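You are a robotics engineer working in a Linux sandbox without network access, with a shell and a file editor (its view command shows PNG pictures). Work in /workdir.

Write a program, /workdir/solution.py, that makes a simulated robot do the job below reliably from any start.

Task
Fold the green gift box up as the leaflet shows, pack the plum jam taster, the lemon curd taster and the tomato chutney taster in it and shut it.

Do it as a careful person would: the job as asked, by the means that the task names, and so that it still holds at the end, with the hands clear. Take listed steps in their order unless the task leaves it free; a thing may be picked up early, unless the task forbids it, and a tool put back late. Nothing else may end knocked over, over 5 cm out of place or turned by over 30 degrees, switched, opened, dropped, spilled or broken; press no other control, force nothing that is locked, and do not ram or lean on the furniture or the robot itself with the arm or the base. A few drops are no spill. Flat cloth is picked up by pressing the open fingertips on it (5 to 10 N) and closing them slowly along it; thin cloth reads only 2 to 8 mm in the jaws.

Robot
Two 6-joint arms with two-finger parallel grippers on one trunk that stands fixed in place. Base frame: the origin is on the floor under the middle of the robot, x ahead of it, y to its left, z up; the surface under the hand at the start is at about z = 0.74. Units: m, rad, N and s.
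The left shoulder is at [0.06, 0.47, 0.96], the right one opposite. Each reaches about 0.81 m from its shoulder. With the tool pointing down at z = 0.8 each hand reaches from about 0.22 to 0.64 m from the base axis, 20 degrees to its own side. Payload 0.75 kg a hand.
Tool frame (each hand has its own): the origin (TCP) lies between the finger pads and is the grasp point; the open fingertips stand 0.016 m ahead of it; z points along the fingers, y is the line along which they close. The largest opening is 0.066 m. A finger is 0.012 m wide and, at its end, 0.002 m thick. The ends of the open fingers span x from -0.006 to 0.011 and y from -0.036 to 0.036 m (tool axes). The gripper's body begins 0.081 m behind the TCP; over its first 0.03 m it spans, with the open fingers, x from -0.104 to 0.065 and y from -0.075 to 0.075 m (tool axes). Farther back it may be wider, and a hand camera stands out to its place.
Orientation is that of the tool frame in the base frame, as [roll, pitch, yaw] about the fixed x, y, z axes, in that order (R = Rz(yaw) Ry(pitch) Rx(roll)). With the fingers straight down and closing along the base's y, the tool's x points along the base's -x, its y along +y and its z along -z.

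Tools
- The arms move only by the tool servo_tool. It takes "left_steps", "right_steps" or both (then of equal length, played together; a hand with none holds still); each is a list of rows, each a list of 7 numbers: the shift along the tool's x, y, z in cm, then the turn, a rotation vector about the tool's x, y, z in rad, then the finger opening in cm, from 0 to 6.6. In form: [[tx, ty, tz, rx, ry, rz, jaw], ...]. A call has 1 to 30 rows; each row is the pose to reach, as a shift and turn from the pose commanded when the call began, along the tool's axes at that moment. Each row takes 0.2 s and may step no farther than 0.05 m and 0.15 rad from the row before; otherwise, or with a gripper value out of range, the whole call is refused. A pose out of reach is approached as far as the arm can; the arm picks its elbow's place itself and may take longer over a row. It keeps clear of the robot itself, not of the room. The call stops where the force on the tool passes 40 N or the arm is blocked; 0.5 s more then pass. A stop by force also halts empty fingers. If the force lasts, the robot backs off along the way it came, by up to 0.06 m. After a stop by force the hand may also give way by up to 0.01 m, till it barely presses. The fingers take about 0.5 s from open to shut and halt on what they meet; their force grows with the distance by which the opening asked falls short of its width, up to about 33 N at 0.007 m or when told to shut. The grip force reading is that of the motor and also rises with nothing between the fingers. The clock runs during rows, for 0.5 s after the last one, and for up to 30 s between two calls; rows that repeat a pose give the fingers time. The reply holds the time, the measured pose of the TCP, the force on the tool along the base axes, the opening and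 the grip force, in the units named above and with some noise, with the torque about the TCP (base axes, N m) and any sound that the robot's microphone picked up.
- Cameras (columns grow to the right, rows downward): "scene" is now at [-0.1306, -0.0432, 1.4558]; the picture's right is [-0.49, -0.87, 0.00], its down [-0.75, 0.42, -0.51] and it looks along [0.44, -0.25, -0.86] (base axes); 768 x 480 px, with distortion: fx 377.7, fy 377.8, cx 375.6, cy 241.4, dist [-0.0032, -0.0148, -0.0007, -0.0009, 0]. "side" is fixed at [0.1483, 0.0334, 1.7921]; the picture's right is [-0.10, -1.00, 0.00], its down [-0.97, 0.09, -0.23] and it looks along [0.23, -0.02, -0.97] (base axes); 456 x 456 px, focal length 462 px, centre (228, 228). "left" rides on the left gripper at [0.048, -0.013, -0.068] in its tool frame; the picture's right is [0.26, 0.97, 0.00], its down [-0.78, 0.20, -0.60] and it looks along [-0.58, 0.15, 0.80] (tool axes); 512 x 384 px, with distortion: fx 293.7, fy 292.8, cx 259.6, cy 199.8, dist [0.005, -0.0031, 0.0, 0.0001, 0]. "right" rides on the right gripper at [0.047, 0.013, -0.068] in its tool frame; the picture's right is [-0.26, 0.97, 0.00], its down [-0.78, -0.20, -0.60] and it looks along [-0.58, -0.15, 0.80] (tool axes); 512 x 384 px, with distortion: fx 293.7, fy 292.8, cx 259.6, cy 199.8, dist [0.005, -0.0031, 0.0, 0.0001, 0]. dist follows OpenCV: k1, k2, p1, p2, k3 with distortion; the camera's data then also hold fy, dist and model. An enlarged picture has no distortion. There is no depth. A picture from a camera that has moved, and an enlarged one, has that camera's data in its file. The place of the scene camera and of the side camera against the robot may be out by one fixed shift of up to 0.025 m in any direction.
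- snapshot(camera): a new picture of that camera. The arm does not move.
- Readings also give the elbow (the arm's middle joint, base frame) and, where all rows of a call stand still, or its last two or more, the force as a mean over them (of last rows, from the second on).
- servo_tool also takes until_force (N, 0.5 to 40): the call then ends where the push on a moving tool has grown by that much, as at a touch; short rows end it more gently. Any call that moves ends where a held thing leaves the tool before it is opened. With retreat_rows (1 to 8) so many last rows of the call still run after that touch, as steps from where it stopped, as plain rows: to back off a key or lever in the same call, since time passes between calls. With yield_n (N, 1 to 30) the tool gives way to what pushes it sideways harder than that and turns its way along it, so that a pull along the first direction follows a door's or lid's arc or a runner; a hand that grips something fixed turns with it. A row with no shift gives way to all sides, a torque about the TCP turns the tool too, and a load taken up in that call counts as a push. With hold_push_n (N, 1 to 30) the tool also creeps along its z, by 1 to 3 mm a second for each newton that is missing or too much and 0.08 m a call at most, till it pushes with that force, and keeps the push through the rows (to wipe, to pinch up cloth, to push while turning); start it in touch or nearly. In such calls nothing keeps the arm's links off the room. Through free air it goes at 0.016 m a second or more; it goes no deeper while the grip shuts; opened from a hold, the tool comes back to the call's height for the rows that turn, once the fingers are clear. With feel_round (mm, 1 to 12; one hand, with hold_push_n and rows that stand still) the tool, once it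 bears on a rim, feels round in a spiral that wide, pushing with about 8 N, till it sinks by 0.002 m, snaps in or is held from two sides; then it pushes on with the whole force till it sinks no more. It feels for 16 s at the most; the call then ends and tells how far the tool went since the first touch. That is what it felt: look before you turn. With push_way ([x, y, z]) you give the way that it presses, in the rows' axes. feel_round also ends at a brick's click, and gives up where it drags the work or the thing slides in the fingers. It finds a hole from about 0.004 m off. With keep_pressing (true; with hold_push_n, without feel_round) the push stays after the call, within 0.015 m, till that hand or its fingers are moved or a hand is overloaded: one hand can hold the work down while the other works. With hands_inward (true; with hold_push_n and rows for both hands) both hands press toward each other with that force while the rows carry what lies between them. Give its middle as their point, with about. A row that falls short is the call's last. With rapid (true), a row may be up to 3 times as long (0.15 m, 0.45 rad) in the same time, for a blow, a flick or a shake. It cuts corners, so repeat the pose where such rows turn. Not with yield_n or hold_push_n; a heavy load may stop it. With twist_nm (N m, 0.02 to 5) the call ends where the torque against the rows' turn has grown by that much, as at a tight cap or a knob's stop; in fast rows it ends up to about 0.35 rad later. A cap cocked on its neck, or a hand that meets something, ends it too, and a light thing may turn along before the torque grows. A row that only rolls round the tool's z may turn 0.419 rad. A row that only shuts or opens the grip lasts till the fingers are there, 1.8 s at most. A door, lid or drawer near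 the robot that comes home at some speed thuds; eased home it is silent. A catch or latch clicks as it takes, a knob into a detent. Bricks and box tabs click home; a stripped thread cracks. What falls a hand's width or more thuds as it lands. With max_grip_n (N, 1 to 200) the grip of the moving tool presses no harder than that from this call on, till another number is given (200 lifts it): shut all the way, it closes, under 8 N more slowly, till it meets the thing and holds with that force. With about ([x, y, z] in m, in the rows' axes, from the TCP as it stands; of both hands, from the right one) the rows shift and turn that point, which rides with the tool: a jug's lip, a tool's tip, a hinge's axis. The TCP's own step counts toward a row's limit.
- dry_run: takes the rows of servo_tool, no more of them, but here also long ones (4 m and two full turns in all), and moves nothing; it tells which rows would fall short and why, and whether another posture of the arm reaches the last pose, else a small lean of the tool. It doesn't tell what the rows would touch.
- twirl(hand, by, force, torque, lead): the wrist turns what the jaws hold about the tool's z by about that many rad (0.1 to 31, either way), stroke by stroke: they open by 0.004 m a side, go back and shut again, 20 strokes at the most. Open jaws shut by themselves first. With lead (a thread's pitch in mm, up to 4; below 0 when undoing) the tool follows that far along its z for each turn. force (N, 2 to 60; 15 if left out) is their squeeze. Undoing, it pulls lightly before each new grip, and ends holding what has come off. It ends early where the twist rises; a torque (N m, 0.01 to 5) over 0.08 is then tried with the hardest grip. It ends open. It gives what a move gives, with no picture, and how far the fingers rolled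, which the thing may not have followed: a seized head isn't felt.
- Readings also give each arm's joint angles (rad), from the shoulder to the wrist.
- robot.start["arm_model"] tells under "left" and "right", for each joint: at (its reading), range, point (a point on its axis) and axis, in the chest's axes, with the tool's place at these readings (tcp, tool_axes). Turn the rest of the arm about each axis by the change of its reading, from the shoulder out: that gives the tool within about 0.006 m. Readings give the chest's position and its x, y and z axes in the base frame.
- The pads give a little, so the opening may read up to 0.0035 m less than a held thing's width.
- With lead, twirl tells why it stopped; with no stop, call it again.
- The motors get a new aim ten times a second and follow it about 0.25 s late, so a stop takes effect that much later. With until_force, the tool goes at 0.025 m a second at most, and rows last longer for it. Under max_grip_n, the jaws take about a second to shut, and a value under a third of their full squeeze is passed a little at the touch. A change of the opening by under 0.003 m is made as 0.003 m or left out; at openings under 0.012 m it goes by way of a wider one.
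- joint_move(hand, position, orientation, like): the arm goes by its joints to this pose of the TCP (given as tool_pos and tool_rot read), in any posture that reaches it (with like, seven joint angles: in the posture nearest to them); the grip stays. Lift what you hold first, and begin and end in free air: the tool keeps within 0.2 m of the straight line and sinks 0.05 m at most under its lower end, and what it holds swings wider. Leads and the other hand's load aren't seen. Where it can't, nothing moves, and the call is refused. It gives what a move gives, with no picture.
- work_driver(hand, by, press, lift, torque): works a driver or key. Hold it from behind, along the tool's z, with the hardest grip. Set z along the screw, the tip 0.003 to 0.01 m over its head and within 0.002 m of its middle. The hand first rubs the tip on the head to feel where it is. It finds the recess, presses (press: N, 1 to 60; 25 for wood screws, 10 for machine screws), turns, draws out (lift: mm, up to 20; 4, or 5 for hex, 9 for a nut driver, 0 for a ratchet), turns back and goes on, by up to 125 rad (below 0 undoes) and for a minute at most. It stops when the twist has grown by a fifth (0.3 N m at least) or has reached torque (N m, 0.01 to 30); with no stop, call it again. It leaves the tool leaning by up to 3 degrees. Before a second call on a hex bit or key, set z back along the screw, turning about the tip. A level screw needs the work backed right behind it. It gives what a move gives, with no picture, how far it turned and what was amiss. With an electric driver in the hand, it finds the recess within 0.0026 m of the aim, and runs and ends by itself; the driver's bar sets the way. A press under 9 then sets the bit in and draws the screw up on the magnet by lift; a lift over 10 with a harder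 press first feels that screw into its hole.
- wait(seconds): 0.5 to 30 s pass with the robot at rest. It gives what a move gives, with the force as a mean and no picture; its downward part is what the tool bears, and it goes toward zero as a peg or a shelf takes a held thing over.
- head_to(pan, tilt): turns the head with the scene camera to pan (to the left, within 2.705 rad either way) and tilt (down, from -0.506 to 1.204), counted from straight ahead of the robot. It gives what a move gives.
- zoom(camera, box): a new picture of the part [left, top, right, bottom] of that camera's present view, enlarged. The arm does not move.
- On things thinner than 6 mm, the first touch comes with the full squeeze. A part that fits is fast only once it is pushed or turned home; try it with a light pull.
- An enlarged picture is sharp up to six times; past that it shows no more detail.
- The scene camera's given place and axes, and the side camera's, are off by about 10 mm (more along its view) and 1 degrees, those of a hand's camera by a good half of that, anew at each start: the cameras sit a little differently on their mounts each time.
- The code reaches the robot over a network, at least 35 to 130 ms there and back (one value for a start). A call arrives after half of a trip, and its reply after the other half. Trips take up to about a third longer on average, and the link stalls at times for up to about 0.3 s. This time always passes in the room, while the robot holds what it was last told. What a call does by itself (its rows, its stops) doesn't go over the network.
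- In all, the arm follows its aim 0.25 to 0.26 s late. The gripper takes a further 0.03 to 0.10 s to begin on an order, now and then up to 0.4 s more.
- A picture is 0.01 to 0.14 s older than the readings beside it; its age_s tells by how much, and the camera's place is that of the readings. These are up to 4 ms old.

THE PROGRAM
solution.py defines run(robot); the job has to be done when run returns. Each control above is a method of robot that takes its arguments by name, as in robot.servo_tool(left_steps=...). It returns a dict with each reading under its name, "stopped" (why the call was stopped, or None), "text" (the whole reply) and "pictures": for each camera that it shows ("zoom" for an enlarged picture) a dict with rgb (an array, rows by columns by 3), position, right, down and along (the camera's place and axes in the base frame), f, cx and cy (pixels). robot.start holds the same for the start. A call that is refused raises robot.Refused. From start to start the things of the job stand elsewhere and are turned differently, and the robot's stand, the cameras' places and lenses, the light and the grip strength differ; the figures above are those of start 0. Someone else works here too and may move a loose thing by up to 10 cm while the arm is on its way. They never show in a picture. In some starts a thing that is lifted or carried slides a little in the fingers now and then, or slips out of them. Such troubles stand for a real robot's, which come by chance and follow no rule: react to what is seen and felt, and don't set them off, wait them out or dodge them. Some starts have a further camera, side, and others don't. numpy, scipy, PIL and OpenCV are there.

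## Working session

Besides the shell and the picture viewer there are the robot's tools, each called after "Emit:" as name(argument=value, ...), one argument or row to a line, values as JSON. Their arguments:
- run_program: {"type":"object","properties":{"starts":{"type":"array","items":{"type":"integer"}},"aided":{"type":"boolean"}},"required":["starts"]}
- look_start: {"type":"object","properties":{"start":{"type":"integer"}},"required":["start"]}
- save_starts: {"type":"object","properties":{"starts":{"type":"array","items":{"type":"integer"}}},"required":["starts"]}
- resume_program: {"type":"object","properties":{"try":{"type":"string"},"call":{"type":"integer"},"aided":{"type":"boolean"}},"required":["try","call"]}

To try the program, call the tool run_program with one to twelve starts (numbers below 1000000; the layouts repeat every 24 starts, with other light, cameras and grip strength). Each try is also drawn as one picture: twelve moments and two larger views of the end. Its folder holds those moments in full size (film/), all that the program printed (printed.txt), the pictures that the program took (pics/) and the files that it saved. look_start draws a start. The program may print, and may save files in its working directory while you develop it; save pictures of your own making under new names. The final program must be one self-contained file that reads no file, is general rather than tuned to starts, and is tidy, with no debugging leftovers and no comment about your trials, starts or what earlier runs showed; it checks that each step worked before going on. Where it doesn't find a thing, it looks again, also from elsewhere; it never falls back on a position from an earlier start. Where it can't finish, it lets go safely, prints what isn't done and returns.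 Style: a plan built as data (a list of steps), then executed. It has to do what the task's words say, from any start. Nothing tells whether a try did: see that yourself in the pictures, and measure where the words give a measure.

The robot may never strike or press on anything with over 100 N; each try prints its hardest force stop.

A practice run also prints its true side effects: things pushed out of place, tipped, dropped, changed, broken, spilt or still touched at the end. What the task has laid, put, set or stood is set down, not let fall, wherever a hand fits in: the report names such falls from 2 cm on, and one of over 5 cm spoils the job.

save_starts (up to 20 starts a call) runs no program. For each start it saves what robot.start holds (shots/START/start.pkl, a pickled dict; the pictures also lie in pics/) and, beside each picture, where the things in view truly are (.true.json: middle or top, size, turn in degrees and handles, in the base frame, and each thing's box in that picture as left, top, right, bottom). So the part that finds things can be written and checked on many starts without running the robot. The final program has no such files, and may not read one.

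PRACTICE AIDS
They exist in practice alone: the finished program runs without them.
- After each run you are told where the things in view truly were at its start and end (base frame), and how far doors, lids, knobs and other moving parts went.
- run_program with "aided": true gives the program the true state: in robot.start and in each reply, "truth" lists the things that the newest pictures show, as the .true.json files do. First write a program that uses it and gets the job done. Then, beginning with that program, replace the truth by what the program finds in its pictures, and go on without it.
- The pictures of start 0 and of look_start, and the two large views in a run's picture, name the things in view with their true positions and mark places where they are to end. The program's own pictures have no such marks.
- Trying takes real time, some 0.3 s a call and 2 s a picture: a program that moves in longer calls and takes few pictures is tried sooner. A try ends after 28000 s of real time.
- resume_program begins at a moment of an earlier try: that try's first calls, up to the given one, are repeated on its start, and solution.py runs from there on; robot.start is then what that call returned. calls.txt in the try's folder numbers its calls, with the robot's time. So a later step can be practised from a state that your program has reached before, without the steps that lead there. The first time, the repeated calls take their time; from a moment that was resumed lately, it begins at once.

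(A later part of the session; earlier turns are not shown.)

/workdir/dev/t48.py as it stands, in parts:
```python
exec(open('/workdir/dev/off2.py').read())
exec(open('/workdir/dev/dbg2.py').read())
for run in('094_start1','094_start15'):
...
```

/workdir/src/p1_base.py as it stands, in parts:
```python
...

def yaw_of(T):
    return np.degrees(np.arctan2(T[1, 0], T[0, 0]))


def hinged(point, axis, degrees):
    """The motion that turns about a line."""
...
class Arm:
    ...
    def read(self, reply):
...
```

```bash
cd /workdir && python3 - <<'E'
s=open('src/p1_base.py').read()
old='''def yaw_of(T):
    return np.degrees(np.arctan2(T[1, 0], T[0, 0]))


'''
assert old in s
open('src/p1_base.py','w').write(s.replace(old,''))
d=open('dev/dbg2.py').read()
open('dev/dbg2.py','w').write('\n\n'+old+d)
E
grep -n "" dev/off2.py | head; awk 'length>120 {print FILENAME": "FNR": "length": "$0}' src/*.py; cat src/p3_box.py src/p4_rig.py
```

```text
1:import pickle,json,sys,os,glob
2:exec(''.join(open(f).read() for f in sorted(glob.glob('/workdir/src/p[1-9]*.py'))))
3:np.set_printoptions(linewidth=200, suppress=True, precision=1)
4:S=lambda k: pickle.load(open(f'/workdir/shots/{k}/start.pkl','rb'))
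5:def TR(k):
6:    o={}
7:    for c in('scene','side','left','right'):
8:        try:
9:            for t in json.load(open(f'/workdir/shots/{k}/pics/000_{c}.true.json'))['things']: o[t['name']]=t
10:        except FileNotFoundError: pass
src/p3_box.py: 40: 122:         add("front ear", "front", 90, [(-118.5, 90), (-116.5, 117), (-102, 141.5), (-63.5, 141.5), (-60, 138), (-60, 90)])
src/p4_rig.py: 158: 125:             rows.append((T, q, jaw if target.jaw is None else jaw + t * (target.jaw - jaw), push + t * (target.push - push)))
src/p4_rig.py: 165: 128:             gaps = [(*apart(rows[hand][-1][0], aim.pose), norm(aim.push - rows[hand][-1][3])) for hand, aim in zip(paths, aims)]
src/p5_find.py: 131: 124:         return cv2.polylines(np.zeros(view.green.shape, np.uint8), np.int32(16 * view.project(shown)), False, 1, 4, shift=4)
src/p5_find.py: 185: 125:         scores = [self.likeness(box.changed(angles={name: angle})) - 1.5 * abs(angle - box.angles[name]) for angle in angles]
src/p5_find.py: 199: 127:             at, normal = view.normals(carry(camera, middle + lift * across), *(d @ camera[:3, :3].T for d in (along, outward)))
src/p5_find.py: 223: 129: LABELS = {"plum jam": (-0.17, 0.33), "lemon curd": (0.1, -0.3), "tomato chutney": (0.2, 0.3)}  # warmth beyond the lid's, redness
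src/p7_job.py: 75: 121:         parts = [f"{hand} {part}" for hand in self.locked for part in ("outer", "top", "inner", "front ear", "back ear")]
src/p7_job.py: 92: 122:         """Look for the loose jars beside the box, in it, then all over the table; those that don't show are forgotten."""
src/p7_job.py: 94: 133:         for low, high in (((200, -450), (680, 20)), (middle - 120, middle + 120), ((150, -600), (800, 0)), ((150, -50), (800, 550))):
src/p7_job.py: 248: 124:             return fingertip(tip, pointing, spin(pointing * np.radians(roll)) @ np.cross(UP, pointing), 0, push=-force * UP)
src/p7_job.py: 313: 128:         shifts = sorted(itertools.product(ahead, range(0, 49, 8), turns), key=lambda shift: norm(np.multiply(shift, (1, 1, 2))))
src/p7_job.py: 323: 128:             if room > best[0] + 1 and all(job.rig.arms["right"].posture([aim.pose for aim in way]) is not None for way in ways):
src/p8_steps.py: 35: 127:     job.play(hand, [edge.at_rim(12, 0, level, squeeze / 2), edge.at_rim(8, 2, level), edge.at_rim(6, 6, level)], 2, ease=0.004)
src/p8_steps.py: 37: 126:     job.play(hand, [edge.at_rim(4, 0, level - 1, 4), edge.behind(14, squeeze=4), edge.behind(20, squeeze=3)], 1.5, ease=0.008)
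src/p8_steps.py: 86: 127:     way_out = [fork("front", 62, -7, 17, 0, 0)] + [fork("front", 58, -7, 17, -4, 40)] * 2 + [beside, drawn_back(beside, 0, 90)]
src/p8_steps.py: 194: 125:     roll = aims(*[row for row in ((58, bent - 12, 30, 45, 35), (76, bent - 10, 46, 45, 40), (90, bent - 4, 49, 45, 40, 0, 2))
src/p8_steps.py: 251: 128:     """Bring the lid down by its corner, keeping the flap bent in so that it passes inside the front wall, and press it home."""
src/p8_steps.py: 348: 123:     rig.travel("right", [aim.pose for aim in (take(58, 90), take(58, 0), take(58, 90), put(30, CARRY_HEIGHT), put(30, 0))])


# ---------------------------------------------------------------- the box

CARD = 3.0
JAR_WIDTH, JAR_HEIGHT = 43.0, 38.0
LEFT, RIGHT = 1, -1


class Panel:
    """A piece of the blank, in the flat blank's frame: u toward the lid, v to the left, z up."""

    def __init__(self, parent, point, axis, outline):
        self.parent, self.axis = parent, np.array(axis, float)
        self.point = np.array([*point, CARD / 2])
        outline = np.array(outline, float)
        after = np.roll(outline, -1, 0)
        area = np.sum(outline[:, 0] * after[:, 1] - outline[:, 1] * after[:, 0])
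        self.outline = outline if area > 0 else outline[::-1]


def both_sides(half):
    return half + [(u, -v) for u, v in half[::-1]]


def make_panels():
    panels = {
        "floor": Panel(None, (0, 0), (0, 0, 0), both_sides([(-56.5, 93.2), (56.5, 93.2)])),
        "front": Panel("floor", (-56.5, 0), (0, 1, 0), both_sides(
            [(-110.7, 2.5), (-113.5, 7.2), (-120.5, 10), (-120.5, 90), (-56.5, 90)])),
        "back": Panel("floor", (56.5, 0), (0, -1, 0), both_sides([(56.5, 90), (121.6, 90)])),
        "lid": Panel("back", (121.6, 0), (0, -1, 0), both_sides([(121.6, 82.2), (230.7, 82.2)])),
        "flap": Panel("lid", (230.7, 0), (0, -1, 0), both_sides(
            [(230.7, 77), (267.7, 77), (276, 75.3), (283.3, 70.6), (288, 63.4), (289.7, 55)])),
    }
    for side, name in ((LEFT, "left "), (RIGHT, "right ")):
        def add(key, parent, v, outline):
            panels[name + key] = Panel(parent, (0, side * v), (side, 0, 0), [(a, side * b) for a, b in outline])

        add("front ear", "front", 90, [(-118.5, 90), (-116.5, 117), (-102, 141.5), (-63.5, 141.5), (-60, 138), (-60, 90)])
        add("back ear", "back", 90, [(119.5, 90), (117.5, 117), (103, 141.5), (63.5, 141.5), (60, 138), (60, 90)])
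        add("outer", "floor", 93.2, [(-57.5, 93.2), (-57.5, 158.3), (57.5, 158.3), (57.5, 93.2)])
        add("top", name + "outer", 158.3, [(-53.5, 158.3), (-53.5, 165.1), (53.5, 165.1), (53.5, 158.3)])
        add("inner", name + "top", 165.1, [(-53.5, 165.1), (-51.3, 226.7), (51.3, 226.7), (53.5, 165.1)])
        add("wing", "lid", 82.2, [(124, 82.2), (125, 90), (129, 100), (136, 110), (146, 120), (159, 130),
                                  (170, 137.5), (204.5, 137.5), (224.5, 82.2)])
    return panels


PANELS = make_panels()


def frame(name, angles):
    """Where a panel has gone from its place in the flat blank, with the creases at these angles."""
    panel = PANELS[name]
    if panel.parent is None:
        return np.eye(4)
    return frame(panel.parent, angles) @ hinged(panel.point, panel.axis, angles.get(name, 0.0))


def within(outline, points):
    """Which points lie in a polygon."""
    a, b = outline, np.roll(outline, -1, 0)
    u, v = points[:, :1], points[:, 1:2]
    crossed = ((a[:, 1] > v) != (b[:, 1] > v)) & (
        u < a[:, 0] + (v - a[:, 1]) * (b[:, 0] - a[:, 0]) / (b[:, 1] - a[:, 1] + 1e-12))
    return crossed.sum(1) % 2 == 1


def rim_points(panel, step=4.0):
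    """Points round a panel with the rim's direction and outward normal."""
    points, along = [], []
    for a, b in zip(panel.outline, np.roll(panel.outline, -1, 0)):
        count = int(round(norm(b - a) / step))
        for t in (np.arange(count) + 0.5) / max(count, 1):
            points.append([*(a + t * (b - a)), CARD])
            along.append([*unit(b - a), 0])
    along = np.array(along)
    return np.array(points), along, np.cross(along, (0, 0, 1))


def blank_rim():
    """The part of the flat blank's rim that has bare table beside it."""
    points, along, outward = (np.vstack(part) for part in zip(*map(rim_points, PANELS.values())))
    covered = np.any([within(panel.outline, points + d * outward) for panel in PANELS.values() for d in (1, 4, 8)], 0)
    tabs = (np.abs(points[:, 1]) > 226) & (np.abs(np.abs(points[:, 0]) - 29) < 14)
    keep = ~covered & ~tabs
    return points[keep], along[keep], outward[keep]


BLANK_RIM = blank_rim()


def face_points(panel, step):
    """A grid of points in a panel's middle plane."""
    low, high = panel.outline.min(0), panel.outline.max(0)
    axes = [np.linspace(a + 1, b - 1, 2 + int((b - a) / step)) for a, b in zip(low, high)]
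    grid = np.stack(np.meshgrid(*axes, CARD / 2), -1).reshape(-1, 3)
    return grid[within(panel.outline, grid)]


def fit_blank(view, T, reaches=(40, 30, 20, 12, 8, 5, 3, 3)):
    """Refine T, the flat blank's pose in the camera's axes; also gives the rim points that were found."""
    points, along, outward = BLANK_RIM
    depth = norm(T[:3, 3])
    x, prior = np.zeros(6), np.array([15, 15, 15, 0.04, 0.04, 0.04])
    for reach in reaches:
        M = twist(x) @ T
        in_camera = carry(M, points)
        at, normal = view.normals(in_camera, along @ M[:3, :3].T, outward @ M[:3, :3].T)
        found, score = find_edges(view.green, at, normal, reach, card_to_wood)
        good = (score > 1) & (in_camera[:, 2] > 0.1 * depth)
        seen = points[good], found[good], normal[good]

        def residual(x):
            return np.sum((view.pixels(carry(twist(x) @ T, seen[0])) - seen[1]) * seen[2], 1)

        x, _ = solve_robust(residual, x, prior, max(0.7, reach / 3))
    close = np.abs(residual(x)) < 1.2
    return twist(x) @ T, tuple(part[close] for part in seen)


def calibrate(arms, views, blanks):
    """Fit the errors of the arms' joints, of their stand and of the scene camera, and the blank's places,
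    to pictures of the flat blank."""
    spread = np.r_[[0.02] * 3, [0.03] * 3, 1e-6, 0.001, 0.002, 0.008, 0.008, 0.01]
    prior = np.r_[spread, spread, [15] * 3, [0.02] * 3, 2, 0.007, 0.007, np.tile([50, 50, 0.1], len(blanks))]
    middle = flat_pose(340, 100, 0)

    def unpack(x):
        stand = middle @ twist([0, 0, *x[30:33], 0]) @ inv(middle)
        places = [B @ twist([u, v, 0, 0, 0, turn]) for B, (u, v, turn) in zip(blanks, x[33:].reshape(-1, 3))]
        return dict(zip(HANDS, x[:24].reshape(2, 2, 6))), twist(x[24:30]), stand, places

    def residual(x):
        errors, scene_error, stand, places = unpack(x)
        parts = []
        for place, view in ((place, view) for place, own in zip(places, views) for view in own):
            if view.hand:
                arm, (offset, droop) = arms[view.hand], errors[view.hand]
                camera = stand @ arm.chain(view.q + offset + droop * view.load)[0] @ arm.mount
            else:
                camera = view.given @ scene_error
            points, found, normal = view.rim
            parts.append(np.sum((view.pixels(carry(inv(camera) @ place, points)) - found) * normal, 1) / 6)
        return np.concatenate(parts)

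    x = np.zeros(len(prior))
    for scale in (10, 3, 1, 0.5):
        x, _ = solve_robust(residual, x, prior, scale)
    if 6 * np.median(np.abs(residual(x))) > 1.2:
        raise Failed("the pictures of the blank disagree")
    errors, scene_error, stand, places = unpack(x)
    for hand, (offset, droop) in errors.items():
        arms[hand].offset, arms[hand].droop, arms[hand].stand = offset, droop, stand
    return scene_error, places[-1]


# ---------------------------------------------------------------- moving and looking

def hand_pose(tip, pointing, closing, finger=0.0):
    """Tool pose with the fingertips' middle at tip; with finger, the point that far along closing is at tip."""
    z = unit(pointing)
    y = unit(closing - z * np.dot(closing, z))
    R = np.c_[np.cross(y, z), y, z]
    return pose(R, tip - R @ (TIP + (0, finger, 0)))


def tip_of(T, finger=0.0):
    return carry(T, TIP + (0, finger, 0))


class Rig:
    """The robot with calibrated arms; poses are true poses in the base frame."""

    def __init__(self, robot):
        self.robot = robot
        self.arms = {name: Arm(name, robot.start) for name in HANDS}
        self.scene = View(robot.start["pictures"]["scene"])
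        self.scene_error = np.eye(4)
        self.reply = robot.start
        self.obstacle = np.zeros((1, 3))
        self.clicks = 0

    def note(self, reply):
        self.reply = reply
        self.listen(reply)
        for arm in self.arms.values():
            arm.read(reply)
        return reply

    def listen(self, reply):
        self.clicks += "".join(re.findall(r"heard:.*", reply["text"])).count("click")
        return reply

    def look(self, hand):
        arm = self.arms[hand]
        view = View(self.robot.snapshot(camera=hand)["pictures"][hand])
        view.hand, view.q, view.load = hand, arm.q, arm.weight(arm.q)
        view.width, view.read_pose = arm.width, arm.read_pose
        view.pose = arm.pose @ arm.mount
        return view

    def look_around(self):
        self.scene = View(self.robot.snapshot(camera="scene")["pictures"]["scene"])
        self.scene.pose = self.scene.given @ self.scene_error
        return self.scene

    def look_at(self, points, margin=12):
        """An enlarged picture of the scene camera that holds these points, with a margin in its pixels."""
        height, width = self.scene.rgb.shape[:2]
        pixels = self.scene.project(points)
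        low, high = pixels.min(0) - margin, pixels.max(0) + margin
        half = max((high - low)[0] / width, (high - low)[1] / height, 1 / 6) * np.array([width, height]) / 2
        half = np.minimum(half, (width / 2, height / 2))
        middle = np.clip((low + high) / 2, half, (width, height) - half)
        box = [float(c) for c in (*(middle - half), *(middle + half))]
        view = View(self.listen(self.robot.zoom(camera="scene", box=box))["pictures"]["zoom"])
        view.pose = view.given @ self.scene_error
        return view

    def turn_head(self, point):
        offset = np.asarray(point) - (-120, 0, 1460)
        self.note(self.robot.head_to(pan=float(np.arctan2(offset[1], offset[0])),
                                     tilt=float(min(1.2, np.arctan2(-offset[2], norm(offset[:2]))))))
        return self.look_around()

    def balls(self):
        """Centres and radii of balls that cover both arms."""
        return [np.concatenate(part) for part in zip(*(arm.balls(arm.q) for arm in self.arms.values()))]

    def command(self, hand, T, like):
        """Set the arm's aim to the nominal pose T by its joints, whatever its aim was before."""
        self.note(self.robot.joint_move(
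            hand=hand, position=list(T[:3, 3] / 1000), like=list(np.insert(like, 2, 0.0)),
            orientation=list(Rotation.from_matrix(T[:3, :3]).as_euler("xyz"))))
        self.arms[hand].commanded = self.arms[hand].unloaded() if self.reply["stopped"] else T

    def restore(self, hand, T):
        """Give an arm an aim close by: by its joints, which is exact even after a stop, or else by rows."""
        try:
            self.command(hand, T, self.arms[hand].q)
        except self.robot.Refused:
            self.send({hand: [(T, self.arms[hand].jaw)]})

    def swing(self, hand, q):
        """Go to these joint angles by the joints."""
        self.command(hand, self.arms[hand].chain(q)[0], q)
        self.arms[hand].resume()

    def relax(self, hand):
        """Stay in place without pressing on anything."""
        self.restore(hand, self.arms[hand].unloaded())
        self.arms[hand].resume()

    def swing_costs(self, hand, stops):
        """For each pair of joint poses, the way's length plus a charge for coming near anything."""
        arm, other = self.arms[hand], self.arms[HANDS[hand == "left"]]
        things, (others, sizes) = cKDTree(self.obstacle), other.balls(other.q)
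        costs = np.zeros((len(stops), len(stops)))
        for (i, a), (j, b) in itertools.combinations(enumerate(stops), 2):
            length = np.abs((b - a) * (1, 1, 1, 0.5, 0.5, 0.3)).max()
            way = [arm.balls(q) for q in np.linspace(a, b, 4 + int(length / 0.06))]
            centres, radii = np.array([balls[0] for balls in way]), way[0][1]
            x, z = centres[..., 0], centres[..., 2]
            room = np.min([things.query(centres)[0], z - TABLE - 40,
                           from_mount(centres), np.maximum(LEAFLET[0] - x, z - LEAFLET[1]),
                           (norm(centres[:, :, None] - others, axis=-1) - sizes).min(-1)], 0)
            near = np.maximum(0, 45 - (room - radii).min(1)) / 20
            costs[i, j] = costs[j, i] = 0.4 + length + 0.3 * np.sum(near[1:-1] ** 3)
        return costs

    def go_round(self, hand, goal):
        """Go to these joint angles by the way that keeps clear of the box, the room and the other arm."""
        arm = self.arms[hand]
        if np.abs(arm.q - goal).max() < 0.03:
            return
        stops = [arm.q, goal]
        for q in (arm.q, goal):
            stops += [q + (0, -0.5, 0, 0, 0, 0), q + (0, -0.5, 0.5, 0, 0, 0),
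                      np.r_[q[0], PARKED[1:3], q[3:]], np.r_[PARKED[:3], q[3:]]]
        stops = np.clip(stops, arm.limits[:, 0] + 0.02, arm.limits[:, 1] - 0.02)
        costs, here = self.swing_costs(hand, stops), 0
        while here != 1:
            step = shortest_path(costs, indices=1, return_predecessors=True)[1][here]
            if step < 0 or np.sum(costs[1] == 0) > 4:
                raise Failed(f"the {hand} arm finds no free way")
            try:
                self.swing(hand, stops[step])
                here = step
            except self.robot.Refused:
                costs[here, step] = costs[step, here] = 0

    def park(self, hand):
        self.go_round(hand, PARKED)

    def travel(self, hand, path):
        """Go through free air to the first of these poses, in the posture that suits them all."""
        q = self.arms[hand].posture(path)
        if q is None:
            raise Failed(f"the {hand} hand can't reach {np.round(tip_of(path[-1]))}")
        self.go_round(hand, q)
        self.arms[hand].learnt[:] = 0

    def rows_to(self, hand, last, target, count):
        """Rows of (pose, joint angles, opening, push) from the last one to an Aim; None if a joint would jump."""
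        T0, q, jaw, push = last
        rows = []
        for t in np.arange(1, count + 1) / count:
            T = blend(T0, target.pose, t)
            before, q = q, self.arms[hand].reach(T, q)
            if q is None or np.abs(q - before).max() > 0.3:
                return None
            rows.append((T, q, jaw if target.jaw is None else jaw + t * (target.jaw - jaw), push + t * (target.push - push)))
        return rows

    def plan_rows(self, paths, pace):
        """Cut the hands' paths into rows, more of them where a wrist has to turn fast."""
        rows = {hand: [(arm.goal, arm.want, arm.jaw, arm.push)] for hand, arm in self.arms.items() if hand in paths}
        for aims in zip(*paths.values()):
            gaps = [(*apart(rows[hand][-1][0], aim.pose), norm(aim.push - rows[hand][-1][3])) for hand, aim in zip(paths, aims)]
            count = int(np.ceil(max(max(d / pace, a / min(0.1, pace / 100), f / 4, 0.01) for d, a, f in gaps) - 1e-6))
            for finer in (1, 2, 4, 8):
                more = [self.rows_to(hand, rows[hand][-1], aim, finer * count) for hand, aim in zip(paths, aims)]
                if all(more):
                    break
            else:
                raise Failed(f"a hand can't get to {np.round(tip_of(aims[more.index(None)].pose))}")
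            for hand, new in zip(paths, more):
                rows[hand] += new
        return {hand: own[1:] for hand, own in rows.items()}

    def short_rows(self, orders):
        """The hands' rows of (commanded pose, opening), with more rows wherever a step would be too long."""
        last = [self.arms[hand].commanded for hand in orders]
        finer = {hand: [] for hand in orders}
        for rows in zip(*orders.values()):
            gaps = [apart(before, T) for before, (T, _) in zip(last, rows)]
            count = 1 + int(max(max(d / 48, a / 0.135) for d, a in gaps))
            for hand, before, (T, jaw) in zip(orders, last, rows):
                finer[hand] += [(blend(before, T, (i + 1) / count), jaw) for i in range(count)]
            last = [T for T, _ in rows]
        return finer

    def send(self, orders, holding=False):
        """Give the hands their rows; card that slides out of the jaws doesn't end them."""
        while any(orders.values()):
            orders, steps = self.short_rows(orders), {}
            for hand, rows in orders.items():
                shifts = [(inv(self.arms[hand].commanded) @ T, jaw) for T, jaw in rows[:30]]
                steps[hand + "_steps"] = [[*(T[:3, 3] / 10), *rotvec(T[:3, :3]), jaw / 10] for T, jaw in shifts]
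            stopped = self.note(self.robot.servo_tool(**steps))["stopped"]
            if not stopped:
                for hand, rows in orders.items():
                    self.arms[hand].commanded = rows[:30][-1][0]
                    del rows[:30]
                continue
            slid = re.search(r"row (\d+).*held thing left", stopped)
            idle = {hand: arm.commanded for hand, arm in self.arms.items() if hand not in orders}
            for arm in self.arms.values():
                arm.commanded = arm.unloaded()
            for hand, T in idle.items():
                self.restore(hand, T)
            if holding or not slid:
                for hand in orders:
                    self.relax(hand)
                raise Failed(f"a move was {stopped}")
            for hand, rows in orders.items():
                del rows[:int(slid[1]) - 1]
                self.restore(hand, rows[0][0])

    def move(self, paths, pace=30.0, free=False, ease=0.001, holding=False):
        """Play the hands' paths (lists of Aim) together; pace is in mm a row."""
        orders, before = {hand: [] for hand in paths}, {hand: self.arms[hand].q for hand in paths}
        for hand, rows in self.plan_rows(paths, pace).items():
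            arm = self.arms[hand]
            for arm.goal, q, arm.jaw, arm.push in rows:
                arm.slip = np.clip(arm.slip + (q - arm.want) / ease, -1, 1)
                arm.want = q
                orders[hand].append((arm.chain(q + arm.lead(q, arm.slip, arm.push))[0], arm.jaw))
        self.send(orders, holding)
        for hand in paths if free else ():
            self.arms[hand].learn(before[hand])

    def limit_grip(self, hand, force):
        """From now on the hand squeezes no harder than this (N)."""
        still = [[0, 0, 0, 0, 0, 0, self.arms[hand].jaw / 10]]
        self.note(self.robot.servo_tool(max_grip_n=force, **{hand + "_steps": still}))

    def miss(self, hand):
        arm = self.arms[hand]
        return tip_of(arm.pose) - tip_of(arm.goal)

    def settle(self, hands, tolerance=1.0, tries=3):
        """Correct free hands till they are where they were sent."""
        for _ in range(tries):
            off = [hand for hand in hands if norm(self.miss(hand)) > tolerance]
            if not off:
                return
            for hand in off:
                arm = self.arms[hand]
                error = arm.want - arm.q
                arm.slip = np.where(np.abs(error) > 0.001, np.sign(error), 0.8 * arm.slip)
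            self.move({hand: [Aim(self.arms[hand].goal)] for hand in off}, free=True)

    def follow(self, paths, pace, limit, ways=1, tolerance=2.0):
        """Play paths against a load: where a hand trails, it adds up to limit (N) till it has caught up."""
        loads = {hand: np.zeros(3) for hand in paths}
        for aims in zip(*paths.values()):
            for _ in range(4):
                self.move({hand: [Aim(aim.pose, aim.jaw, aim.push + loads[hand])]
                           for hand, aim in zip(paths, aims)}, pace)
                misses = {hand: ways * self.miss(hand) for hand in paths}
                for hand, miss in misses.items():
                    load = loads[hand] - 0.8 * ways * (self.arms[hand].stiffness() @ miss)
                    loads[hand] = load * min(1, limit / norm(load))
                if max(map(norm, misses.values())) < tolerance:
                    break


class Aim:
    """A pose to reach, with the opening (mm) and the force to press with (N, base axes)."""

    def __init__(self, pose, jaw=None, push=(0, 0, 0)):
        self.pose, self.jaw, self.push = pose, jaw, np.array(push, float)
```

```bash
cd /workdir && cat src/p5_find.py src/p6_moves.py
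```

```text
# ---------------------------------------------------------------- finding things

class Chart:
    """The level z as a view shows it, seen from straight above."""

    def __init__(self, view, z, low, high, step):
        self.low, self.step = np.array(low, float), step
        x, y = np.meshgrid(np.arange(low[0], high[0], step), np.arange(low[1], high[1], step))
        self.points = np.stack([x, y, np.full_like(x, z)], -1)
        self.pixels = view.project(self.points).astype(np.float32)

    def sample(self, image):
        return cv2.remap(image.astype(np.float32), self.pixels[..., 0], self.pixels[..., 1], cv2.INTER_LINEAR)


def find_blank(view):
    """Rough pose of the flat blank, or None."""
    chart = Chart(view, TABLE + CARD, (-200, -650), (1000, 850), 5.0)
    lit = view.bright > 50
    evidence = chart.sample(1.0 * (lit & (view.green > 0.03)) - (lit & (view.green < -0.045)))
    half, best = 64, (0, None)
    for yaw in np.arange(-180, 180, 3.0):
        shape = np.zeros((2 * half + 1, 2 * half + 1), np.uint8)
        for panel in PANELS.values():
            corners = panel.outline @ flat_pose(0, 0, yaw)[:2, :2].T / chart.step + half
            cv2.fillPoly(shape, [np.int32(16 * corners)], 1, shift=4)
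        pattern = 2.0 * shape - cv2.dilate(shape, np.ones((9, 9), np.uint8))
        _, score, _, corner = cv2.minMaxLoc(cv2.matchTemplate(evidence, pattern.astype(np.float32), cv2.TM_CCORR))
        if score / shape.sum() > best[0]:
            best = score / shape.sum(), flat_pose(*(chart.low + chart.step * (np.array(corner) + half)), yaw)
    return best[1] if best[0] > 0.5 else None


def find_clutter(view):
    """Points of the table that the leaflet or the tray covers: both are paler than the wood."""
    chart = Chart(view, TABLE, (230, -450), (800, 600), 4.0)
    warmth = chart.sample((view.smooth[..., 0] - view.smooth[..., 2]) / (view.smooth.sum(-1) + 40))
    bright, green = chart.sample(view.bright), chart.sample(view.green)
    wood = (green < -0.06) & (bright > 60)
    pale = (warmth < 0.55 * np.median(warmth[wood])) & (green < 0.02) & (bright > 0.75 * np.median(bright[wood]))
    card = cv2.dilate(np.uint8(green > 0.04), np.ones((3, 3), np.uint8))
    pale = cv2.morphologyEx(np.uint8(pale & (card == 0)), cv2.MORPH_OPEN, np.ones((2, 2), np.uint8))
    points = chart.points[pale > 0]
    return points[(points[:, 0] > 500) | (points[:, 1] < 60)]


def cut_edges(panel):
    """The points of a panel's rim that lie on a cut and not on a crease, with their directions."""
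    points, along, outward = rim_points(panel)
    cut = ~np.any([within(other.outline, points + 0.4 * outward) for other in PANELS.values()], 0)
    return points[cut] - (0, 0, CARD / 2), along[cut], outward[cut]


def crease_points(panel):
    points = rim_points(panel)[0] - (0, 0, CARD / 2)
    return points[norm(np.cross(points - panel.point, panel.axis), axis=1) < 0.1]


CUTS = {name: cut_edges(panel) for name, panel in PANELS.items()}
CREASES = {name: crease_points(panel) for name, panel in PANELS.items()}


def silhouette(view, faces):
    image = np.zeros(view.green.shape, np.uint8)
    for corners in faces:
        cv2.fillPoly(image, [np.int32(16 * view.project(corners))], 1, shift=4)
    return image


class Box:
    """The box's pose on the table and the angles of its creases."""

    def __init__(self, pose, angles=None):
        self.pose, self.angles = pose, dict.fromkeys(PANELS, 0.0) | (angles or {})

    def changed(self, shift=(0, 0, 0), angles=None):
        """A copy, shifted by (u, v, degrees) and with some creases at other angles."""
        return Box(self.pose @ twist([*shift[:2], 0, 0, 0, np.radians(shift[2])]), self.angles | (angles or {}))

    def frames(self):
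        frames = {None: self.pose}
        for name, panel in PANELS.items():
            frames[name] = frames[panel.parent] @ hinged(panel.point, panel.axis, self.angles[name])
        return [frames[name] for name in PANELS]

    def points(self):
        return np.vstack([carry(F, face_points(panel, 10)) for F, panel in zip(self.frames(), PANELS.values())])

    def cuts(self):
        """Middle, direction, outward normal and thickness direction of each piece of cut edge."""
        parts = [(carry(F, points), along @ F[:3, :3].T, outward @ F[:3, :3].T, np.tile(F[:3, 2], (len(points), 1)))
                 for F, (points, along, outward) in zip(self.frames(), CUTS.values())]
        return [np.vstack(part) for part in zip(*parts)]

    def hides(self, eye, points):
        """Which points lie behind a panel, seen from eye."""
        hidden = np.zeros(len(points), bool)
        for F, panel in zip(self.frames(), PANELS.values()):
            E, P = (carry(inv(F), p) - (0, 0, CARD / 2) for p in (eye, points))
            behind = np.flatnonzero(P[:, 2] * np.sign(E[2]) < -0.5)
            hidden[behind] |= within(panel.outline, E + (P[behind] - E) * E[2] / (E[2] - P[behind, 2:]))
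        return hidden

    def faces(self):
        """The corners of both faces of each panel."""
        return [carry(F, np.insert(panel.outline, 2, z, 1))
                for F, panel in zip(self.frames(), PANELS.values()) for z in (0, CARD)]

    def drawn(self, view):
        """1 where the view should show green card, 0 on cut edges and elsewhere."""
        image = silhouette(view, self.faces())
        middle, along, outward, across = self.cuts()
        eye = view.pose[:3, 3]
        shown = np.sum(outward * (eye - middle), 1) > 0.2 * norm(eye - middle, axis=1)
        shown[shown] = ~self.hides(eye, middle[shown])
        corners = [(middle + a * along + b * across)[shown] for a, b in ((-2, -1.2), (2, -1.2), (2, 1.2), (-2, 1.2))]
        for quad in np.int32(16 * view.project(np.stack(corners, 1))):
            cv2.fillConvexPoly(image, quad, 0, shift=4)
        return image

    def lines(self, view):
        """1 where the view should show a cut edge or a sharp fold."""
        middle, along, _, _ = self.cuts()
        ends = [np.stack([middle - 2 * along, middle + 2 * along], 1)]
        ends += [carry(F, CREASES[name][:, None] + np.outer((-2, 2), PANELS[name].axis))
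                 for F, name in zip(self.frames(), PANELS) if self.angles[name] > 35]
        ends = np.vstack(ends)
        shown = ends[~self.hides(view.pose[:3, 3], ends.mean(1))]
        return cv2.polylines(np.zeros(view.green.shape, np.uint8), np.int32(16 * view.project(shown)), False, 1, 4, shift=4)


class Sighting:
    """A view of the box; balls (centres, radii) cover what stands in front of it."""

    def __init__(self, view, balls=((), ())):
        self.view = view
        self.clear = clear = np.ones(view.green.shape, np.uint8)
        for centre, radius in zip(*balls):
            centre = carry(inv(view.pose), centre)
            cv2.circle(clear, np.int32(view.pixels(centre)), int(radius * view.focal[0] / max(centre[2], 1)), 0, -1)
        green, brown = view.green > 0.04, view.green < -0.045
        self.evidence = (green.astype(np.float32) - (brown | (clear & ~green & (view.bright > 110)).astype(bool)))
        self.evidence *= view.bright > 12
        shades = np.log(view.smooth + 8)
        slope = np.sqrt(np.sum(cv2.Sobel(shades, -1, 1, 0) ** 2 + cv2.Sobel(shades, -1, 0, 1) ** 2, -1))
        self.sharpness = (np.clip(cv2.dilate(slope, np.ones((2, 2), np.uint8)) / 2.4, 0, 1) - 0.25) * clear

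    def score(self, box):
        """How many more green pixels than others the box covers."""
        return cv2.sumElems(self.evidence * box.drawn(self.view))[0]

    def likeness(self, box):
        """The score, with credit for edges and folds that show where they should."""
        return self.score(box) + cv2.sumElems(self.sharpness * box.lines(self.view))[0]

    def slide(self, box, steps):
        """Shift and turn the box while that makes it cover more green."""
        best = self.score(box)
        for step in steps:
            for _ in range(12):
                tried = [box.changed(step * way * (1, 1, 0.4)) for way in np.vstack([np.eye(3), -np.eye(3)])]
                scores = [self.score(other) for other in tried]
                if max(scores) <= best:
                    break
                best, box = max(scores), tried[np.argmax(scores)]
        return box

    def search(self, box, count=3):
        """The likeliest places for the box round about, one for each of the best turns."""
        faces, places = Box(np.eye(4), box.angles).faces()[::2], []

        def score(other):
            return cv2.sumElems(self.evidence * silhouette(self.view, [carry(other.pose, face) for face in faces]))[0]

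        for turn in range(-60, 61, 15):
            shifts = itertools.product(range(-140, 141, 35), range(-175, 176, 35), [turn])
            places.append(max(map(box.changed, shifts), key=score))
        return sorted(places, key=score)[-count:]

    def scan(self, box, name):
        """Try one crease at all angles; without evidence it keeps the one it has."""
        angles = np.arange(-9.0, 126, 3)
        scores = [self.likeness(box.changed(angles={name: angle})) - 1.5 * abs(angle - box.angles[name]) for angle in angles]
        return box.changed(angles={name: angles[np.argmax(scores)]})

    def refine(self, box):
        """Fit pose and angles to the edges of the green faces; also gives the share of those in sight that fit."""
        view, camera = self.view, inv(self.view.pose)
        prior, x = np.r_[10, 10, 4, np.full(len(PANELS), 2.0)], np.zeros(3 + len(PANELS))

        def model(x):
            return box.changed(x[:3], {name: box.angles[name] + change for name, change in zip(PANELS, x[3:])})

        for reach in (6, 4, 3):
            middle, along, outward, across = model(x).cuts()
            lift = CARD / 2 * np.sign(np.sum(across * (view.pose[:3, 3] - middle), 1))[:, None]
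            at, normal = view.normals(carry(camera, middle + lift * across), *(d @ camera[:3, :3].T for d in (along, outward)))
            image = model(x).drawn(view)
            inside, outside = (map_coordinates(image, (at + d * normal).T[::-1], order=0) for d in (-2.5, 2))
            found, score = find_edges(view.green, at, normal, reach, card_to_wood)
            shown = (inside > outside) & ~model(x).hides(view.pose[:3, 3], middle)
            good = shown & (score > 1)

            def residual(x):
                middle, _, _, across = model(x).cuts()
                return np.sum((view.project(middle + lift * across) - found) * normal, 1)[good] / 3

            x, _ = solve_robust(residual, x, prior, reach / 9, 2)
        unhidden = shown & (map_coordinates(self.clear, at.T[::-1], order=0) > 0)
        return model(x), np.sum(np.abs(residual(x)) < 0.5) / (np.sum(unhidden | good) + 10)

    def fit(self, box, doubtful):
        for steps in ((32, 16, 8, 4, 2), (2, 1)):
            box = self.slide(box, steps)
            for name in doubtful:
                box = self.scan(box, name)
        return self.refine(box)


SHADES = np.float32([(1 / 3, 1 / 3, 1 / 3), (0.5, 0, -0.5), (0.5, -1, 0.5)])  # brightness, warmth, redness
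LABELS = {"plum jam": (-0.17, 0.33), "lemon curd": (0.1, -0.3), "tomato chutney": (0.2, 0.3)}  # warmth beyond the lid's, redness


def find_jar(view, name, low, high, foot):
    """Where between low and high the jar stands on the level foot, or None. Its lid shows as two circles
    round a label of its own hue."""
    def smear(image, kernel):
        return cv2.filter2D(np.float32(image), -1, np.float32(kernel), borderType=cv2.BORDER_CONSTANT)

    chart = Chart(view, foot + JAR_HEIGHT, np.subtract(low, 25), np.add(high, 25), 1.0)
    shades = np.log(chart.sample(view.smooth) + 15) @ SHADES.T
    slopes = (cv2.Sobel(shades, -1, 1, 0) + 1j * cv2.Sobel(shades, -1, 0, 1)) * (1, 1, 2)
    grain = np.sum(slopes ** 2, -1) / (np.sum(np.abs(slopes) ** 2, -1) + 0.16 ** 2)
    y, x = np.mgrid[-25:26, -25:26]
    radius, roundness = np.hypot(x, y), []
    for size in (0.92, 1, 1.08):
        rings = 1.5 * (np.abs(radius / size - 14) < 1.5) + (np.abs(radius / size - 20.7) < 1.7)
        pattern = rings * np.exp(2j * np.arctan2(y, x)) / rings.sum()
        roundness.append(smear(grain.real, pattern.real) + smear(grain.imag, pattern.imag))
    roundness = np.max(roundness, 0)
    label, lid = (band / band.sum() for band in (np.abs(radius - 10) < 2.3, np.abs(radius - 17.5) < 1.5))
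    hue = np.dstack([smear(shades[..., 1], label - lid), smear(shades[..., 2], label)])
    gaps = {key: norm((hue - own) / (0.25, 0.35), axis=-1) for key, own in LABELS.items()}
    likest = (gaps[name] <= np.min(list(gaps.values()), 0)) & (gaps[name] < 1.1)
    score = roundness * (likest & (roundness == cv2.dilate(roundness, np.ones((41, 41), np.uint8))))
    if score.max() < 0.58:
        return None
    near = norm(chart.points - chart.points.reshape(-1, 3)[score.argmax()], axis=-1) < 4
    peak = np.maximum(roundness[near] - 0.85 * score.max(), 0)
    return peak @ chart.points[near] / peak.sum() - (0, 0, JAR_HEIGHT)


# ---------------------------------------------------------------- hand paths, in the box's frame

U, V, UP = np.eye(3)


def toward(tilt, azimuth):
    """A direction that leans by tilt from straight down."""
    return np.array([sind(tilt) * cosd(azimuth), sind(tilt) * sind(azimuth), -cosd(tilt)])


def fingertip(tip, pointing, closing, jaw, finger=0, push=(0, 0, 0)):
    """Aim for the middle of the fingertips, or with finger +1 or -1 for the tip on that side of closing."""
    return Aim(hand_pose(np.asarray(tip, float), pointing, np.asarray(closing, float), finger * jaw / 2), jaw, push)


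def drawn_back(aim, back, up=0):
    return Aim(pose(p=(0, 0, up)) @ aim.pose @ pose(p=(0, 0, -back)), aim.jaw)


def with_jaw(aim, jaw):
    return Aim(aim.pose, jaw)


def mirrored(aim, side):
    """An aim made for the left side, on the given side."""
    M = np.diag([1.0, side, 1, 1])
    return Aim(M @ aim.pose @ M, aim.jaw, aim.push * (1, side, 1))


def fork(wall, angle, depth, slant, lean, jaw, down=0):
    """From the left, one finger behind the front or back wall and the other before it."""
    end, F = 1 if wall == "back" else -1, frame(wall, {wall: angle})
    pointing = np.array([-end * cosd(lean) * sind(slant), -cosd(lean) * cosd(slant), sind(lean)])
    tip = carry(F, (end * 102, 90 - depth, 0 if jaw else CARD / 2))
    tip[2] = max(tip[2], 2.6)
    return fingertip(tip, F[:3, :3] @ pointing, -end * F[:3, 2], jaw, end, -down * UP)


def astride(F, point, pointing, inside, outside):
    """The fingertips that far inside and outside of a panel's middle plane, with the hand's camera on top."""
    pointing, normal = F[:3, :3] @ pointing, F[:3, 2]
    middle = carry(F, (*point, CARD / 2)) + normal * (inside - outside) / 2
    return fingertip(middle, pointing, normal * -np.sign(np.cross(normal, pointing)[2]), inside + outside)


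def at_ear(wall, angle, along, inside, outside, low=False):
    """The left hand at the crease between a wall and its left ear."""
    end, radius, slant, lean = (1, 48 - 6 * low, 19, 5) if wall == "back" else (-1, 42 - 18 * low, 58, 0)
    pointing = -V * cosd(slant) - end * U * sind(slant) - UP * sind(lean)
    return astride(frame(wall, {wall: angle}), (end * (56.5 + radius), 90 + along), pointing, inside, outside)


def at_front_wall(angle, jaw):
    """The left hand astride the front wall."""
    return astride(frame("front", {"front": angle}), (-98, 25), U * cosd(15) - V * sind(15), jaw / 2, jaw / 2)


def on_side_wall(outer, rolled, inset, tilt, lean, jaw=None, gap=0, force=0):
    """The left hand's upper finger on the left inner wall; with no jaw given, the other backs the outer wall."""
    F = frame("left inner", {"left outer": outer, "left top": rolled / 2, "left inner": rolled / 2})
    ray = lambda angle: V * cosd(angle) + UP * sind(angle)
    tip = carry(F, (5, 226.7, 0)) - inset * ray(max(outer + rolled, 114 - tilt)) + gap * V
    tip = tip + 2 * ray(-tilt) * (outer + rolled < 170)
    tip[2] = max(tip[2], 4.5)
    return fingertip(tip, U * sind(lean) - ray(90 - tilt) * cosd(lean), ray(-tilt),
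                     (95 - tip[1]) / cosd(tilt) if jaw is None else jaw, -1, force * F[:3, 2])


class Edge:
    """A panel's free edge, worked by the outer finger of a hand that stands over it."""

    def __init__(self, hinge, outward, radius, roll):
        self.hinge, self.outward = np.array([*hinge, CARD / 2]), np.asarray(outward, float)
        self.radius, self.roll = radius, roll

    def ray(self, angle):
        return self.outward * cosd(angle) + UP * sind(angle)

    def finger(self, tip, tilt, jaw, push):
        return fingertip(tip, -self.ray(90 - tilt), self.roll * self.outward, jaw, self.roll, push)

    def at_rim(self, angle, gap=0, clear=0, squeeze=0):
        """The fingertip against the rim, level with the panel's underside."""
        tip = self.hinge + (self.radius + gap) * self.ray(angle) + (clear - CARD / 2) * self.ray(angle + 90)
        return self.finger(tip, 8, 66, -squeeze * self.ray(angle))

    def behind(self, angle, gap=0, squeeze=0):
        """The fingertip a little way under the rim, or behind the panel once that is steep."""
        tilt, jaw = np.interp(angle, (70, 150), (15, 20)), np.interp(angle, (70, 150), (66, 40))
        rim = self.hinge + self.radius * self.ray(angle) - CARD / 2 * self.ray(angle + 90)
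        tip = rim - 8 * self.ray(max(angle, 84 - tilt)) + gap * self.outward
        tip[2] = max(tip[2], 2.5)
        return self.finger(tip, tilt, jaw, -squeeze * self.ray(angle))


def side_edge(side):
    return Edge((5, side * 165.1), side * V, 61.6, side)


def pressing(place, side, tilt, azimuth, jaw, roll):
    """Both fingertips side by side on the flat card, the hand leaning to its own side."""
    pointing = toward(tilt, -side * azimuth)
    closing = spin(pointing * np.radians(roll)) @ np.cross(UP, pointing)
    return fingertip((*place, CARD + 5 * sind(tilt)), pointing, closing, jaw)


def at_lid_foot(angle, jaw, depth=14, push=(0, 0, 0)):
    """The left hand astride the lid, just above the back wall."""
    aim = astride(frame("back", {"back": angle}), (143, 82.2 - depth), -V * cosd(19) - U * sind(19), jaw / 2, jaw / 2)
    return Aim(aim.pose, jaw, push)


def at_side_wall(side, height, jaw, force=0, middle=90):
    """A hand astride a finished side wall."""
    return mirrored(fingertip((5, middle, height), U * sind(33) - UP * cosd(33), V, jaw, push=-force * UP), side)


def at_jar(place, tilt, azimuth, jaw):
    """The right hand on the lid of a jar that stands at place."""
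    pointing = toward(tilt, azimuth)
    return fingertip(place + (JAR_HEIGHT - 15) * UP, pointing, np.cross(pointing, UP), jaw)


def over_front_wall(side, jaw):
    """A hand astride the finished box's front wall."""
    return mirrored(fingertip((-56.5, 42, 52), toward(40, -90), U, jaw), side)


def at_flap(angles, angle, jaw):
    """The left hand astride the flap of the upright lid."""
    F = frame("flap", angles | {"flap": angle})
    return fingertip(carry(F, (266, 63, CARD / 2)), F[:3, :3] @ (-V * cosd(22) - U * sind(22)), F[:3, 2], jaw)


def at_wing(angles, along, inside, outside):
    """The left hand at the crease between the upright lid and its left wing."""
    return astride(frame("lid", angles), (180, 82.2 + along), -V * cosd(15) - U * sind(15), inside, outside)


def on_wall_top(side, height=0, force=0):
    """Shut fingers on top of a finished side wall, leaning away from the lid."""
    return mirrored(fingertip((-5, 91, 69 + height), toward(42, -90), -V, 0, push=-force * UP), side)


def over_corner(lid, flap, tilt, force=0, jaw=None):
    """The left hand's fingers on the outsides of lid and flap; with a jaw given, on the lid alone."""
    angles = {"back": 90, "lid": lid, "flap": flap}
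    L, F = frame("lid", angles), frame("flap", angles)
    across = U * cosd(tilt) + UP * sind(tilt)
    if jaw is None:
        front = carry(F, (230.7 + 34, 10, 0))
        jaw = (L[:3, 3] - front) @ L[:3, 2] / (across @ L[:3, 2])
        rear = front + jaw * across
    else:
        rear = carry(L, (230.7 - 30, 10, 0))
    return fingertip(rear, toward(tilt, 0), across, jaw, 1, force * L[:3, 2])
```

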